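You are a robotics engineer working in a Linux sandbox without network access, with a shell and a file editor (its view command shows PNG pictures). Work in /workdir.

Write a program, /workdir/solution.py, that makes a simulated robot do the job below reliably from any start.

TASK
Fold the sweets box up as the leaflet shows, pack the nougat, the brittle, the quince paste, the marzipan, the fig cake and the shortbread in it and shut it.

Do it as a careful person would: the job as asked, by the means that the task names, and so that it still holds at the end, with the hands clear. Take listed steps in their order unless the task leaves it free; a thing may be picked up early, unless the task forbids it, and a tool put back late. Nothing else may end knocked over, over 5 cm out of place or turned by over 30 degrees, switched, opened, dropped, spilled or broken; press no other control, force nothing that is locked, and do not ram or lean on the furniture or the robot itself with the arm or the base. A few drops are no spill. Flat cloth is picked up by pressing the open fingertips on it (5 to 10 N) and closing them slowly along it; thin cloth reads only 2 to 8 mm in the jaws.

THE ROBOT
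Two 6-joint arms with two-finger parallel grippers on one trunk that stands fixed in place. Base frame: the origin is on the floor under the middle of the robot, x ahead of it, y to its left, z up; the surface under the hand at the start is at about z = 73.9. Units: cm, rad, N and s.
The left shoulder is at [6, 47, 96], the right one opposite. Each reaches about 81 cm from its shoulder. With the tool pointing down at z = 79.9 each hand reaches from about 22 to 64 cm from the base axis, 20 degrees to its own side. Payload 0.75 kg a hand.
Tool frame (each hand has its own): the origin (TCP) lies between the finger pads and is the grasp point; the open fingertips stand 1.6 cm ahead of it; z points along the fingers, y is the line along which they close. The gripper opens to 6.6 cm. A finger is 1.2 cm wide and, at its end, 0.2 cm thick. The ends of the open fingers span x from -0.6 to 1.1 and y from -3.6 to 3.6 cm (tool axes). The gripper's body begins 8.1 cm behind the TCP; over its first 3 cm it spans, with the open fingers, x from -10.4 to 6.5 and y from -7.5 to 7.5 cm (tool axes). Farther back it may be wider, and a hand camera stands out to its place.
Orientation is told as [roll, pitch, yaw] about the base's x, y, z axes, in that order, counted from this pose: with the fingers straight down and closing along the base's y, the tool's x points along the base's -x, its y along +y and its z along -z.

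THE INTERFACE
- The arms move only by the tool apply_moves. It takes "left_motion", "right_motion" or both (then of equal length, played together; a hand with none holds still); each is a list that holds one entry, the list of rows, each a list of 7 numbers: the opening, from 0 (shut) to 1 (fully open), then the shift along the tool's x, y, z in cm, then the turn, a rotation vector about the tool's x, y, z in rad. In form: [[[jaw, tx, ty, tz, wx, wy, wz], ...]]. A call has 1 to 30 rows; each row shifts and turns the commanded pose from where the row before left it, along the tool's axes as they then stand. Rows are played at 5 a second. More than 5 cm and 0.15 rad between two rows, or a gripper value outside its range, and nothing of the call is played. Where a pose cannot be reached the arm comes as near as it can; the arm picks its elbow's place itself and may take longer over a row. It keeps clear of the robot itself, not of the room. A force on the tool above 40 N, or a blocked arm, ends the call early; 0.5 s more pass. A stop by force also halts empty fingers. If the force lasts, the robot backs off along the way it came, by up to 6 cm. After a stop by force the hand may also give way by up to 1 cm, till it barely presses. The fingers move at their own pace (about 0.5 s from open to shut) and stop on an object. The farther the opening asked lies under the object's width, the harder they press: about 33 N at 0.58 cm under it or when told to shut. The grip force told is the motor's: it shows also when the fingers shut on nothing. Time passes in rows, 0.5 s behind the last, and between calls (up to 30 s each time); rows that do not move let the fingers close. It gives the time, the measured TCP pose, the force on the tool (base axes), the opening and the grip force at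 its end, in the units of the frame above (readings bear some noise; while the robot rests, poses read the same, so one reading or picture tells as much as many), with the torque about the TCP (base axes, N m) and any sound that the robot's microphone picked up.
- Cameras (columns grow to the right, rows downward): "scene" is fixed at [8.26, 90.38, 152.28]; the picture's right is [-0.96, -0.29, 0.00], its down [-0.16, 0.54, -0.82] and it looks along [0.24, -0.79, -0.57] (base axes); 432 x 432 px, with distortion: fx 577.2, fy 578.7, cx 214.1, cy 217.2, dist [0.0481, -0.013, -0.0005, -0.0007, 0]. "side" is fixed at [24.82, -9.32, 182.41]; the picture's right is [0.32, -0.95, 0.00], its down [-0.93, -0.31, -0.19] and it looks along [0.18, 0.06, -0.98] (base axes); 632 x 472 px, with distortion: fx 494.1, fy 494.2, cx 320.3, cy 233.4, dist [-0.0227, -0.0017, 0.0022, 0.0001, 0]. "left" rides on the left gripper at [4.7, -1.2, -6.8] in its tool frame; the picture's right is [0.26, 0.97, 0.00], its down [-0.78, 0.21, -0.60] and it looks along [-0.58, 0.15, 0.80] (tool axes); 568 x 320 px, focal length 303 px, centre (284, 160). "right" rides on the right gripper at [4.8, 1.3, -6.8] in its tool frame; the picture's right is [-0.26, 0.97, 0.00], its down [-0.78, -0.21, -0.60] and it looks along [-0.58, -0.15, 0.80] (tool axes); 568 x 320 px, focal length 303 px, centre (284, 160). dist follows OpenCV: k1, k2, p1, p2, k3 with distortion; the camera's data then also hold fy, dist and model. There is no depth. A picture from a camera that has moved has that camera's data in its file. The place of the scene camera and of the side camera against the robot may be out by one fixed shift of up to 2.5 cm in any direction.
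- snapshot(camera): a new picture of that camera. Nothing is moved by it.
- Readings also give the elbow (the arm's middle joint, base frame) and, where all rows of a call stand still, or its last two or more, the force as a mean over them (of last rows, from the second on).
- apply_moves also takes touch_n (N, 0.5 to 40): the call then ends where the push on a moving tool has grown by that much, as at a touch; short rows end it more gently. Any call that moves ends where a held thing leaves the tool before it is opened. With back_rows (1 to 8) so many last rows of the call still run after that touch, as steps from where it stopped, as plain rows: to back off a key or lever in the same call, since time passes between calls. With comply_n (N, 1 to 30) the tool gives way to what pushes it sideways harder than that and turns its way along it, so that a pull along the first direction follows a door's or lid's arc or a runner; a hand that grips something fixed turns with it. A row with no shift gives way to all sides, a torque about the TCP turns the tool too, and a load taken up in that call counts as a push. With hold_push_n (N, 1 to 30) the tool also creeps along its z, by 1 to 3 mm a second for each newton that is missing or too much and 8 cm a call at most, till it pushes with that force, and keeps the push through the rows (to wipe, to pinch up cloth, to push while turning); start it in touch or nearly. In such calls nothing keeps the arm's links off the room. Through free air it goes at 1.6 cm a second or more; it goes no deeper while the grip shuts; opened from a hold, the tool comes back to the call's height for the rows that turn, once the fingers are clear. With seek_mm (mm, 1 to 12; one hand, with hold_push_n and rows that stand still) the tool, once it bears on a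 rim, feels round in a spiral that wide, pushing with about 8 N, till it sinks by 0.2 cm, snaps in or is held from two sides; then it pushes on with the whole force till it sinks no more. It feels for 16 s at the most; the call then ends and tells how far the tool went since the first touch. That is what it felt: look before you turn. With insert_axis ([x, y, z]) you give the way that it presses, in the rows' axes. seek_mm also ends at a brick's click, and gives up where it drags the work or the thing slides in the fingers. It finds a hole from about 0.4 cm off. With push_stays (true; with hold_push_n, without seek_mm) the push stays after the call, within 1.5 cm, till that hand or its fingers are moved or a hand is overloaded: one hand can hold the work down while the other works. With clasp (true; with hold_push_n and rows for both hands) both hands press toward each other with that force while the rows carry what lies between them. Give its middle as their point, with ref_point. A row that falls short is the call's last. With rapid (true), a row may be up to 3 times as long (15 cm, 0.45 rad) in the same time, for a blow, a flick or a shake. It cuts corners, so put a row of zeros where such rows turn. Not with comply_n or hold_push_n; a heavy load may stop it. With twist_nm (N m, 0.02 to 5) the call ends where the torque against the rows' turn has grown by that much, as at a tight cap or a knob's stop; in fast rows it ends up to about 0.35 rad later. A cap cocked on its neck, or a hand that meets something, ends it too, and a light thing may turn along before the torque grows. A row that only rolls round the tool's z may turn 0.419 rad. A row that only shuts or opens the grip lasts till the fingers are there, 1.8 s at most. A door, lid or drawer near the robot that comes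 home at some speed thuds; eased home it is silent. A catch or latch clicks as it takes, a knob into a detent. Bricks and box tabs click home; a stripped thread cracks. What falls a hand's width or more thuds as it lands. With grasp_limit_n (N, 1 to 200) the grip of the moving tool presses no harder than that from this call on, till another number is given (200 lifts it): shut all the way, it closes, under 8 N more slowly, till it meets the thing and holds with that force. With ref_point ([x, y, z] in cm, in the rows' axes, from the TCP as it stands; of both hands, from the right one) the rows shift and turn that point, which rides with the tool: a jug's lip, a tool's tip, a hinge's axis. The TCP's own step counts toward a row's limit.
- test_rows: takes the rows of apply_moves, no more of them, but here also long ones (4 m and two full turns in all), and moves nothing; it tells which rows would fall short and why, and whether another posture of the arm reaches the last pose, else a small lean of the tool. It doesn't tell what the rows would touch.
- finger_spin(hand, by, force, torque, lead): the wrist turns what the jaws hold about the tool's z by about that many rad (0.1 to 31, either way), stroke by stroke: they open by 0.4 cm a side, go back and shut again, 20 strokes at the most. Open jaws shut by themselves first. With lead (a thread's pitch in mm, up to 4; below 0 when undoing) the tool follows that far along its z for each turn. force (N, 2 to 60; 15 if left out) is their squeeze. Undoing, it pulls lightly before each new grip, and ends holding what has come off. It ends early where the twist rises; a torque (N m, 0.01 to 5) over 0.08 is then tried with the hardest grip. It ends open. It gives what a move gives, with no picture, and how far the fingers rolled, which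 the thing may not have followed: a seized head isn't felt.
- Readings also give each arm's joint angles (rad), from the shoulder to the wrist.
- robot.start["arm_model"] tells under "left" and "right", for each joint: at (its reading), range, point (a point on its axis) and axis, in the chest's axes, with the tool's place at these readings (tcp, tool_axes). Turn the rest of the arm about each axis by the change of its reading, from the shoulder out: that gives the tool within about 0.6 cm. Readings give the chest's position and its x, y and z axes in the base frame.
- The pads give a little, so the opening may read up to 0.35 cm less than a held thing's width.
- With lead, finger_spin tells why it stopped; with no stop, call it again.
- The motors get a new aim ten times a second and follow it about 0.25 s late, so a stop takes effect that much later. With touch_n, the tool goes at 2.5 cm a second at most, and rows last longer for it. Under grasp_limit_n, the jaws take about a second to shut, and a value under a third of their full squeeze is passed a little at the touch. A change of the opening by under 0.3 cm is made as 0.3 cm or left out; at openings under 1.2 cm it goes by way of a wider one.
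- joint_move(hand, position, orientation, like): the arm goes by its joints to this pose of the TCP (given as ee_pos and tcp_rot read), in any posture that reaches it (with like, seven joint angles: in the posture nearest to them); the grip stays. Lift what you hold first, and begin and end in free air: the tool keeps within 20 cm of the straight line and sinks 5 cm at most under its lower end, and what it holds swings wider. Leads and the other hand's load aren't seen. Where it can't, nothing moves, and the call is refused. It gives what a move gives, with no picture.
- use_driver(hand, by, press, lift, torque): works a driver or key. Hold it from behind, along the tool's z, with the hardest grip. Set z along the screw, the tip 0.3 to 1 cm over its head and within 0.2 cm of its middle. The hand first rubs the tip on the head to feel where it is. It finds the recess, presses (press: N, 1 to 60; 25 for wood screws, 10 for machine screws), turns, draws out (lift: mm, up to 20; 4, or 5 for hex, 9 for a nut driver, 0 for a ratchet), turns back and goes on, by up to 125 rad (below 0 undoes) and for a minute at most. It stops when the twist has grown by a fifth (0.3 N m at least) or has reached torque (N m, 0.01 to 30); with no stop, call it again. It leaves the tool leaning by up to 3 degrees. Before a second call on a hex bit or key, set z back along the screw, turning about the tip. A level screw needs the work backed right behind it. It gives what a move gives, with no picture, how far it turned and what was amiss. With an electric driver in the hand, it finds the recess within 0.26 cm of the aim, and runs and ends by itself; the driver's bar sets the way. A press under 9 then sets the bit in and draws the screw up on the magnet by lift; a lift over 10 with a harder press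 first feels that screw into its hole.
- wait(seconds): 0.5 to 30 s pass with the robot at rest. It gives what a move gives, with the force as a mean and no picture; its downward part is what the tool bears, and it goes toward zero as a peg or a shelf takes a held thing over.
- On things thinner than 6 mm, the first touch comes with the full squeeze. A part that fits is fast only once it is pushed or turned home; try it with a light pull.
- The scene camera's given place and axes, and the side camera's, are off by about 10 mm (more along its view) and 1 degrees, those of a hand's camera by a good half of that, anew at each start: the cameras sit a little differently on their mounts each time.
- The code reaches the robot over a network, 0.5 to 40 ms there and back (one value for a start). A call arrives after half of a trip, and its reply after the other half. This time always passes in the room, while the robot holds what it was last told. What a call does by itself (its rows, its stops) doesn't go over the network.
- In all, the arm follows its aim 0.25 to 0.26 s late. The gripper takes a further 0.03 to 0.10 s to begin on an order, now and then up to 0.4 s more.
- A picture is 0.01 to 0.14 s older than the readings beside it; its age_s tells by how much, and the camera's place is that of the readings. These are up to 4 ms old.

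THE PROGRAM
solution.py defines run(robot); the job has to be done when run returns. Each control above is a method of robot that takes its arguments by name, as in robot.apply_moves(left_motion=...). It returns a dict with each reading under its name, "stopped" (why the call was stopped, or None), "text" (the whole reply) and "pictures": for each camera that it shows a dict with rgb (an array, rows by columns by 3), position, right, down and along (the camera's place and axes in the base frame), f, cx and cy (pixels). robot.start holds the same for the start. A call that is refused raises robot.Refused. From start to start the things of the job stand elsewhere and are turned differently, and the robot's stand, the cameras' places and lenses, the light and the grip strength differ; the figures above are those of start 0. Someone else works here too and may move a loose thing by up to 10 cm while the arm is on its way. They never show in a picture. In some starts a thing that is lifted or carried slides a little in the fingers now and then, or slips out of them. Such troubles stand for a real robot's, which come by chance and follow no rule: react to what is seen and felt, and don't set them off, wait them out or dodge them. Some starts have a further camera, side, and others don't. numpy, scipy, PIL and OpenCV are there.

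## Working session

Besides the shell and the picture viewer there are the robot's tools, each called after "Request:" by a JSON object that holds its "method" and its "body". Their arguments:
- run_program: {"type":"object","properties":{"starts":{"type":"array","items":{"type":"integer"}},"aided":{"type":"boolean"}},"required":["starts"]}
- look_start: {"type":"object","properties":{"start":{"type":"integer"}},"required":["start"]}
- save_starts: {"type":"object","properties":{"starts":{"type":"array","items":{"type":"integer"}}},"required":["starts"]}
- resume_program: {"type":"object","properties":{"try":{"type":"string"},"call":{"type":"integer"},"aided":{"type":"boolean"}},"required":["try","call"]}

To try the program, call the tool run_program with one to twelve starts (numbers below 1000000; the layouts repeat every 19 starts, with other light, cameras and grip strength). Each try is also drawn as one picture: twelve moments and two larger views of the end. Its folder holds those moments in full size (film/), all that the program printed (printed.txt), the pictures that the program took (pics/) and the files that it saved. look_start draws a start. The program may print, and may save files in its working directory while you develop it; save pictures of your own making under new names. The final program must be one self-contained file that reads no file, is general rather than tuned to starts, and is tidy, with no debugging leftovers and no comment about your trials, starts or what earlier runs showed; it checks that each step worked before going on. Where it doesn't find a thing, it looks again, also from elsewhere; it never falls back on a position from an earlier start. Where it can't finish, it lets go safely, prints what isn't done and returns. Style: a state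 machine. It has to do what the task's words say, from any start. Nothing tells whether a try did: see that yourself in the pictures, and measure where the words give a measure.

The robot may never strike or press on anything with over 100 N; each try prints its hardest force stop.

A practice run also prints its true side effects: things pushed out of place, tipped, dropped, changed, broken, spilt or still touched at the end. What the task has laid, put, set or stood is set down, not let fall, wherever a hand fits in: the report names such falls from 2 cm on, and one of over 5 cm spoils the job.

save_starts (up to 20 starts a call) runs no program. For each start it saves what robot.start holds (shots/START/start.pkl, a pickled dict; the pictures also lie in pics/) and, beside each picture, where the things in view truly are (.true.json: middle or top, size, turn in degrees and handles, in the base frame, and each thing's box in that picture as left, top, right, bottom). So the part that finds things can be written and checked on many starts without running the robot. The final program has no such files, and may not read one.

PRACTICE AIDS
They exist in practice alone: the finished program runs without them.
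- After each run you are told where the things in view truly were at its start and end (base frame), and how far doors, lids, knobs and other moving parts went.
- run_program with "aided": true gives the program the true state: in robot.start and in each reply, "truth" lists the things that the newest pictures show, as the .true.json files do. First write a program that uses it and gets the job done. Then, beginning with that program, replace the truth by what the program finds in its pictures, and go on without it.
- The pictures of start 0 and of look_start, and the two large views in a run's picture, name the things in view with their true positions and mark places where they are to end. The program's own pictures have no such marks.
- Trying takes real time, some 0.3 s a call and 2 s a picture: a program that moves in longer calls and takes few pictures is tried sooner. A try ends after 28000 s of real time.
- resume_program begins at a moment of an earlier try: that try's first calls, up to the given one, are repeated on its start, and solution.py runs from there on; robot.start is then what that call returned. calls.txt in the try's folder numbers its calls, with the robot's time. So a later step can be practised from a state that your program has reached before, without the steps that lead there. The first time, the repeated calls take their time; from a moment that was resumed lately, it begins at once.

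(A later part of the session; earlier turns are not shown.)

View /workdir/view/a.png

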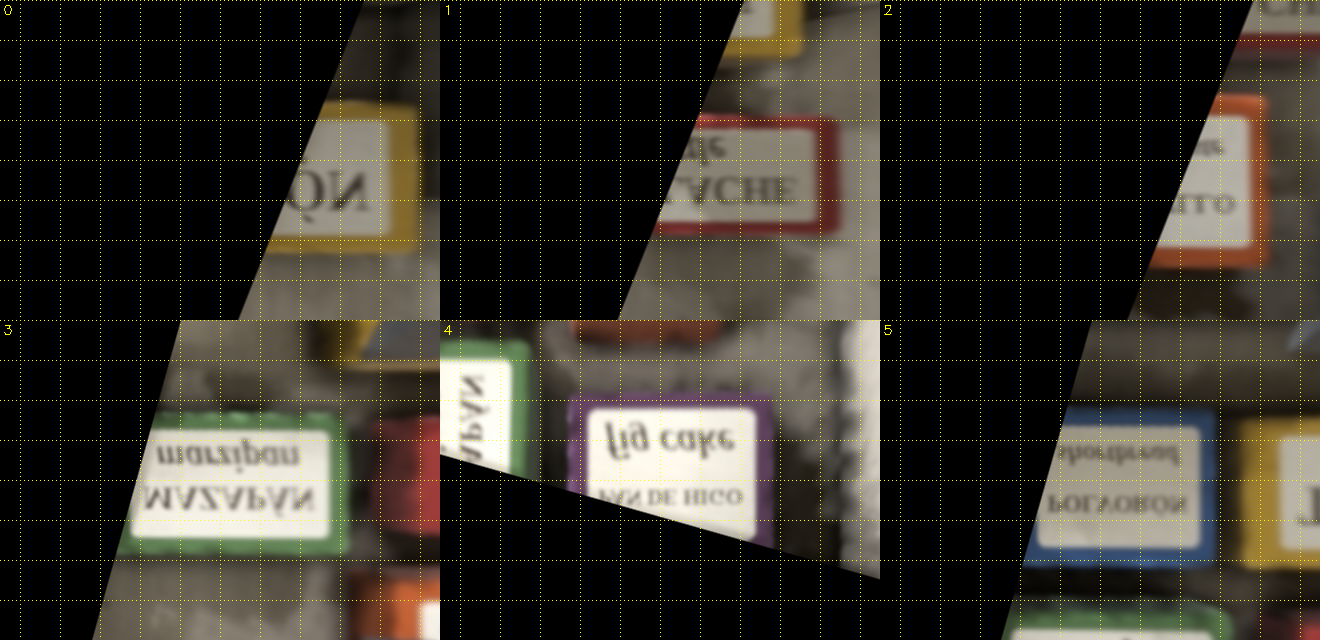

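```bash
cd /workdir; ls -la src dev; wc -l src/* dev/*.py
```

```text
dev:
total 712
drwxr-xr-x 3 agent agent   4096 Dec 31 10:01 .
drwxr-xr-x 9 agent agent   4096 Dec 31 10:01 ..
drwxr-xr-x 2 agent agent   4096 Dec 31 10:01 __pycache__
-rw-r--r-- 1 agent agent   1616 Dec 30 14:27 armerr.py
-rw-r--r-- 1 agent agent   1560 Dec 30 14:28 armerr2.py
-rw-r--r-- 1 agent agent   5650 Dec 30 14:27 blankfit.py
-rwxr-xr-x 1 agent agent     95 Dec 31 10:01 build.sh
-rw-r--r-- 1 agent agent    966 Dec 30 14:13 camlib.py
-rw-r--r-- 1 agent agent   4349 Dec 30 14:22 core0.py
-rw-r--r-- 1 agent agent   5142 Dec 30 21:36 core1.py
-rw-r--r-- 1 agent agent   2027 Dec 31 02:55 fake.py
-rw-r--r-- 1 agent agent  33957 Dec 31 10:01 final.py
-rw-r--r-- 1 agent agent   3655 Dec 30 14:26 fingerfit.py
-rw-r--r-- 1 agent agent   1140 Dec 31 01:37 ident.py
-rw-r--r-- 1 agent agent  22351 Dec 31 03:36 job.py
-rw-r--r-- 1 agent agent   9056 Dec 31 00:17 job_old.py
-rw-r--r-- 1 agent agent     62 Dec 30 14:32 last.sh
-rw-r--r-- 1 agent agent   1082 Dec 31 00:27 layouts.py
-rw-r--r-- 1 agent agent  23146 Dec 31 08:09 lid.py
-rw-r--r-- 1 agent agent  23146 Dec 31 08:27 lid_090.py
-rw-r--r-- 1 agent agent  10396 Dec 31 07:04 m.py
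-rw-r--r-- 1 agent agent   1293 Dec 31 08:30 mounts.pkl
-rw-r--r-- 1 agent agent   1133 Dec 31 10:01 off.py
-rw-r--r-- 1 agent agent   2365 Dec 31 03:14 probe.py
-rw-r--r-- 1 agent agent   1046 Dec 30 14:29 servo.py
-rw-r--r-- 1 agent agent    866 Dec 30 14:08 sheet.py
-rw-r--r-- 1 agent agent    662 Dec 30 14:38 show.py
-rw-r--r-- 1 agent agent   3325 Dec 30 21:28 steps.py
-rw-r--r-- 1 agent agent    688 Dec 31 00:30 stub.py
-rw-r--r-- 1 agent agent 483680 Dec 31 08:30 trueposes.pkl

src:
total 44
drwxr-xr-x 2 agent agent  4096 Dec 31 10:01 .
drwxr-xr-x 9 agent agent  4096 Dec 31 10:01 ..
-rw-r--r-- 1 agent agent 13874 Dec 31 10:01 a_motion.py
-rw-r--r-- 1 agent agent 20083 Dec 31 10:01 b_vision.py
   330 src/a_motion.py
   404 src/b_vision.py
    22 dev/armerr.py
    21 dev/armerr2.py
    88 dev/blankfit.py
    21 dev/camlib.py
    76 dev/core0.py
    76 dev/core1.py
    28 dev/fake.py
   734 dev/final.py
    62 dev/fingerfit.py
    19 dev/ident.py
   273 dev/job.py
   118 dev/job_old.py
    18 dev/layouts.py
   275 dev/lid.py
   275 dev/lid_090.py
   165 dev/m.py
    19 dev/off.py
    42 dev/probe.py
    18 dev/servo.py
    18 dev/sheet.py
    12 dev/show.py
    46 dev/steps.py
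    13 dev/stub.py
  3173 total
```

```bash
cd /workdir; cat src/a_motion.py
```

```text
"""Folds the sweets box as its leaflet shows, packs the six sweets in it and shuts it.

Lengths are in cm, forces in N and angles in degrees, except for joint angles and rotation vectors (rad).
Points are in the base frame, but with z counted from the table top. The box has axes of its own: u points away
from the robot, v from the lid towards the front wall.
"""
from collections import namedtuple

import cv2
import numpy as np
from numpy.linalg import norm
from scipy.ndimage import map_coordinates
from scipy.optimize import least_squares
from scipy.spatial.transform import Rotation

UP = np.array([0.0, 0.0, 1.0])
ZERO = np.zeros(3)
TABLE = 73.9 * UP
TOOL_DOWN = np.diag([-1.0, 1.0, -1.0])
OPEN = 6.6


class Trouble(Exception):
    """A step has not worked."""


# ---------------------------------------------------------------------------------------------------- geometry

def vec(*values):
    return np.array(values, float)


def unit(v):
    return np.asarray(v, float) / norm(v)


def cos(angle):
    return np.cos(np.radians(angle))


def sin(angle):
    return np.sin(np.radians(angle))


def angle_of(x, y):
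    return np.degrees(np.arctan2(y, x))


def arc(a, b, angle):
    """The direction that lies by the angle from a towards b."""
    return a * cos(angle) + b * sin(angle)


def spin(w):
    """The matrix of a rotation vector."""
    return cv2.Rodrigues(np.asarray(w, float))[0]


def turned(axis, angle):
    return spin(np.radians(angle) * np.asarray(axis, float))


def rotvec(R):
    return Rotation.from_matrix(R).as_rotvec()


def tool_axes(along, closing):
    """The orientation of a tool that points along one direction and closes as nearly as it can along another."""
    z = unit(along)
    y = unit(closing - z * (closing @ z))
    return np.column_stack([np.cross(y, z), y, z])


def leaning(heading, lean, closing):
    """The orientation of a tool that points down and, by the lean, towards the heading."""
    return tool_axes(arc(-UP, unit(heading), lean), closing)


def flipped(R):
    return R * vec(-1, -1, 1)


# ------------------------------------------------------------------------------------------------------ motion

JOINTS = [0, 1, 3, 4, 5, 6]
TIP = vec(0.33, 0, 1.51)
BACKLASH = np.radians([0.05, 0.65, 0.35, 0.22, 0.22, 0.25])
STIFFNESS = vec(50, 300, 250, 9, 40, 10)
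BODY = np.array([[x * s, y * t, z] for x, y in ((1, 2.5), (0, 7.5)) for t in (1, -1) for z in (-9.7, -12.7)
                 for s in (-10.4, 6.5)])
STAND_EDGE, STAND_TOP = 18.0, 9.1


class Arm:
    """Kinematics of one arm."""

    def __init__(self, model, chest):
        origin = np.asarray(chest) - TABLE
        self.rest = np.array(model['at'])[JOINTS]
        self.points = np.array(model['point'])[JOINTS] + origin
        self.axes = np.array([unit(a) for a in np.array(model['axis'])[JOINTS]])
        self.low, self.high = np.array(model['range'])[JOINTS].T
        self.tcp = np.array(model['tcp']) + origin
        left, _, right = np.linalg.svd(np.array(model['tool_axes']).T)
        self.tool = left @ right
        self.shoulder = self.points[1]

    def forward(self, q):
        """The place and orientation of the TCP, and the Jacobian."""
        R, t, axes, points = np.eye(3), ZERO, [], []
        for axis, point, angle in zip(self.axes, self.points, q - self.rest):
            axes.append(R @ axis)
            points.append(R @ point + t)
            Q = spin(axis * angle)
            R, t = R @ Q, t + R @ (point - Q @ point)
        p, axes = R @ self.tcp + t, np.array(axes)
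        return p, R @ self.tool, np.vstack([np.cross(axes, p - np.array(points)).T, axes.T])

    def inverse(self, p, R, q, calm=0):
        """The joints near q for a pose, and the error left. `calm` keeps a straight wrist from spinning."""
        weights, roll, brake = vec(3, 3, 3, 20, 20, 20), q[3], np.diag([0, 0, 0, calm, 0, 0])
        for _ in range(30):
            at, Q, J = self.forward(q)
            error, J = np.r_[p - at, rotvec(R @ Q.T)] * weights, J * weights[:, None]
            step = np.linalg.solve(J.T @ J + 0.3 * np.eye(6) + brake, J.T @ error + brake[3] * (roll - q[3]))
            before, q = q, np.clip(q + step * min(1, 0.5 / (np.abs(step).max() + 1e-9)), self.low, self.high)
            if np.abs(q - before).max() < 3e-5:
                break
        allowed = (1.5 if abs(q[4]) < 0.4 else 0.3) if calm else 0
        return q, norm(error[:3]) / 3 + max(0, norm(error[3:]) - allowed)

    def guess(self, p, R):
        """Joints for a pose with the elbow up and the forearm rolled little."""
        wrist = p - 20 * R[:, 2]
        q = vec(np.arctan2(*(wrist - self.shoulder)[1::-1]), 0.4, 1.3, 0, 0, 0)
        for _ in range(12):
            at, Q, J = self.forward(q)
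            J = (J[:3] + np.cross(J[3:].T, -20 * Q[:, 2]).T)[:, :3]
            step = np.linalg.solve(J.T @ J + 4 * np.eye(3), J.T @ (wrist - at + 20 * Q[:, 2]))
            q[:3] = np.clip(q[:3] + np.clip(step, -0.4, 0.4), self.low[:3], self.high[:3])
        _, Q, J = self.forward(q)
        x, y = J[3:, 3], J[3:, 4]
        frame, sense = np.column_stack([x, y, np.cross(x, y)]), np.sign(x @ J[3:, 5])
        q[3:] = Rotation.from_matrix(frame.T @ R @ Q.T @ frame).as_euler('XYX') * [1, 1, sense]
        if abs(q[3]) > 2.2:
            q[3:] = q[3] - np.pi * np.sign(q[3]), -q[4], q[5] - np.pi * np.sign(q[5])
        if abs(q[4]) < 0.1:
            q[3:] = 0, q[4] * np.cos(q[3]), (q[5] + q[3] * sense + np.pi) % (2 * np.pi) - np.pi
        return q


class Hand:
    """Moves the point between the fingertips through waypoints.

    A waypoint is a dict; what it leaves out stays as it is. p, R: place and orientation; f, m: the force and moment
    to exert, got by aiming the soft joints beyond the pose; jaw: the opening; ramp: change the opening gradually;
    n: the least number of rows.
    """

    def __init__(self, rig, name):
        self.rig, self.name = rig, name
        self.arm = Arm(rig.robot.start['arm_model'][name], rig.reply['chest position'])
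        self.offsets, self.bias = np.zeros(6), np.zeros(6)
        self.jaw = min(OPEN, self.opening())
        self.anchor()

    def reading(self, what):
        return np.array(self.rig.reply[f'{self.name}_{what}'])

    def opening(self):
        return float(self.reading('opening'))

    def force(self):
        return self.reading('force')

    def joints(self):
        R = Rotation.from_euler('xyz', self.reading('tcp_rot')).as_matrix() @ TOOL_DOWN
        return self.arm.inverse(self.reading('ee_pos') - TABLE, R, self.reading('joint angles')[JOINTS])[0]

    def pose_at(self, q):
        p, R, _ = self.arm.forward(q + self.offsets)
        return p + R @ TIP, R

    def pose(self):
        return self.pose_at(self.joints())

    def heading(self, p):
        """The level direction from the shoulder to a point."""
        return unit((p - self.arm.shoulder) * vec(1, 1, 0))

    def anchor(self):
        """Takes the measured pose as the commanded one, as the robot does after a stop."""
        self.q = self.sent = self.joints()
        self.slack, self.f, self.m = np.zeros(6), ZERO, ZERO
        self.p, self.R = self.pose_at(self.q)

    def solve(self, p, R, q, calm=5):
        q, error = self.arm.inverse(p - R @ TIP, R, q + self.offsets, calm)
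        return q - self.offsets, error

    def posture(self, p, R):
        q = self.arm.guess(p - R @ TIP, R)
        return self.solve(p, R, q - self.offsets, 5 * (abs(q[4]) < 0.1))

    def margin(self, way):
        """How easily the arm follows the poses: far from joint limits, stand and table. Below -5: not at all."""
        p, R = way[0]['p'], way[0]['R']
        (q, error), least, rolled = self.posture(p, R), 0.5, 0
        for point in way:
            turn = rotvec(R.T @ point['R'])
            for t in np.linspace(0, 1, int(norm(turn) / 0.25) + 2)[1:]:
                if error > 0.1:
                    return -10 - error
                roll, at, Q = q[3], p + t * (point['p'] - p), R @ spin(t * turn)
                q, error = self.solve(at, Q, q)
                body = at + BODY @ Q.T
                room = min(np.maximum(body[:, 0] - STAND_EDGE, body[:, 2] - STAND_TOP).min(), body[:, 2].min())
                least = min(least, (q - self.arm.low).min(), (self.arm.high - q).min(), 0.2 * room)
                rolled += abs(q[3] - roll)
            p, R = point['p'], point['R']
        return least - 0.15 * rolled if error < 0.1 else -10 - error

    def easiest(self, way_for, options):
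        """The option whose way has the best margin."""
        margins = [self.margin(way_for(option)) for option in options]
        if max(margins) < -5:
            raise Trouble(f'the {self.name} hand cannot reach')
        return options[int(np.argmax(margins))]

    def rows_to(self, q):
        (a, Ra, _), (b, Rb, _), self.sent = self.arm.forward(self.sent), self.arm.forward(q), q
        shift, turn = Ra.T @ (b - a), rotvec(Ra.T @ Rb)
        n = int(max(1, np.ceil(norm(shift) / 4.9), np.ceil(norm(turn) / 0.149)))
        jaw = np.clip(self.jaw / OPEN, 0, 1)
        return [np.r_[jaw, spin(-turn * i / n) @ shift / n, turn / n].tolist() for i in range(n)]

    def plan(self, way):
        rows, before = [], dict(vars(self))
        for point in way:
            p, R, f = point.get('p', self.p), point.get('R', self.R), point.get('f', self.f)
            m, jaw = point.get('m', ZERO if 'f' in point else self.m), point.get('jaw', self.jaw)
            turn, first_jaw = rotvec(self.R.T @ R), self.jaw
            n = int(max(point.get('n', 1), np.ceil(norm(p - self.p) / 3 - 1e-6), np.ceil(norm(turn) / 0.14 - 1e-6)))
            for t in np.arange(1, n + 1) / n:
                Q = self.R @ spin(turn * t)
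                q, error = self.solve(self.p + t * (p - self.p), Q, self.q)
                if error > 0.1:
                    vars(self).update(before)
                    raise Trouble(f'the {self.name} hand cannot reach {p.round(1)}')
                self.slack, self.q = np.clip(self.slack + 4 * (q - self.q), -BACKLASH, BACKLASH), q
                self.jaw = first_jaw + t * (jaw - first_jaw) if point.get('ramp') else jaw
                force = self.f + t * (f - self.f)
                moment = self.m + t * (m - self.m) + np.cross(Q @ TIP, force) / 100
                give = self.arm.forward(q)[2].T @ np.r_[force / 100, moment] / STIFFNESS
                rows += self.rows_to(q + self.slack + self.bias + give)
            self.p, self.R, self.f, self.m = p, R, f, m
        return rows

    def move(self, *way, **options):
        self.rig.play({self: self.plan(way)}, **options)

    def trim(self, times=2):
        """Takes out the error by which the joints have come to rest off their aim. Only in free air."""
        for _ in range(times):
            q = self.joints()
            p, R = self.pose_at(q)
            if norm(p - self.p) < 0.1 and norm(rotvec(R @ self.R.T)) < 0.007:
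                return
            if norm(p - self.p) > 2.5:
                raise Trouble(f'the {self.name} hand fell short')
            error = self.q - q
            self.slack = np.where(np.abs(error) > 0.001, np.sign(error) * BACKLASH, self.slack)
            self.bias = np.clip(self.bias + 0.8 * error, -0.04, 0.04)
            self.move({})

    def jump(self, point):
        """Goes to a waypoint in free air by the joints."""
        q, error = self.posture(point['p'], point['R'])
        if error > 0.1:
            raise Trouble(f"the {self.name} hand cannot reach {point['p'].round(1)}")
        slack = np.clip(4 * (q - self.q), -BACKLASH, BACKLASH)
        sent = q + self.bias + slack
        p, R, _ = self.arm.forward(sent)
        self.rig.call('joint_move', hand=self.name, position=(p + TABLE).tolist(), like=np.insert(sent, 2, 0).tolist(),
                      orientation=Rotation.from_matrix(R @ TOOL_DOWN).as_euler('xyz').tolist())
        self.q, self.sent, self.slack = q, sent, slack
        self.p, self.R, self.f, self.m = point['p'], point['R'], ZERO, ZERO

    def rise(self, height, jaw=None):
        jaw = self.jaw if jaw is None else jaw
        if self.p[2] < height - 1 or abs(jaw - self.jaw) > 0.1:
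            self.move(dict(p=self.p + max(0, height - self.p[2]) * UP, f=ZERO, jaw=jaw), grasp_limit_n=200)


class Rig:
    """The robot's two hands and its latest reply."""

    def __init__(self, robot):
        self.robot, self.reply = robot, dict(robot.start)
        self.left, self.right = Hand(self, 'left'), Hand(self, 'right')
        self.heard = ''

    def call(self, control, **arguments):
        try:
            reply = getattr(self.robot, control)(**arguments)
        except self.robot.Refused as refusal:
            raise Trouble(f'{control} was refused: {refusal}') from None
        self.reply.update(reply)
        self.heard += ''.join(line for line in reply['text'].splitlines() if line.startswith('heard'))
        if reply['stopped']:
            self.left.anchor()
            self.right.anchor()
            raise Trouble(f"{control} was stopped: {reply['stopped']}")
        return reply

    def play(self, rows, **options):
        for first in range(0, max(map(len, rows.values())), 30):
            motions = {f'{hand.name}_motion': [part[first:first + 30]] for hand, part in rows.items()}
            self.call('apply_moves', **motions, **options)

    def move_both(self, left_way, right_way):
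        """Both hands pass their waypoints at the same moments."""
        rows = {self.left: [], self.right: []}
        for points in zip(left_way, right_way):
            for hand, point in zip(rows, points):
                rows[hand] += hand.plan([point])
            count = max(map(len, rows.values()))
            for hand, part in rows.items():
                part += [[hand.jaw / OPEN] + [0.0] * 6] * (count - len(part))
        self.play(rows)
```

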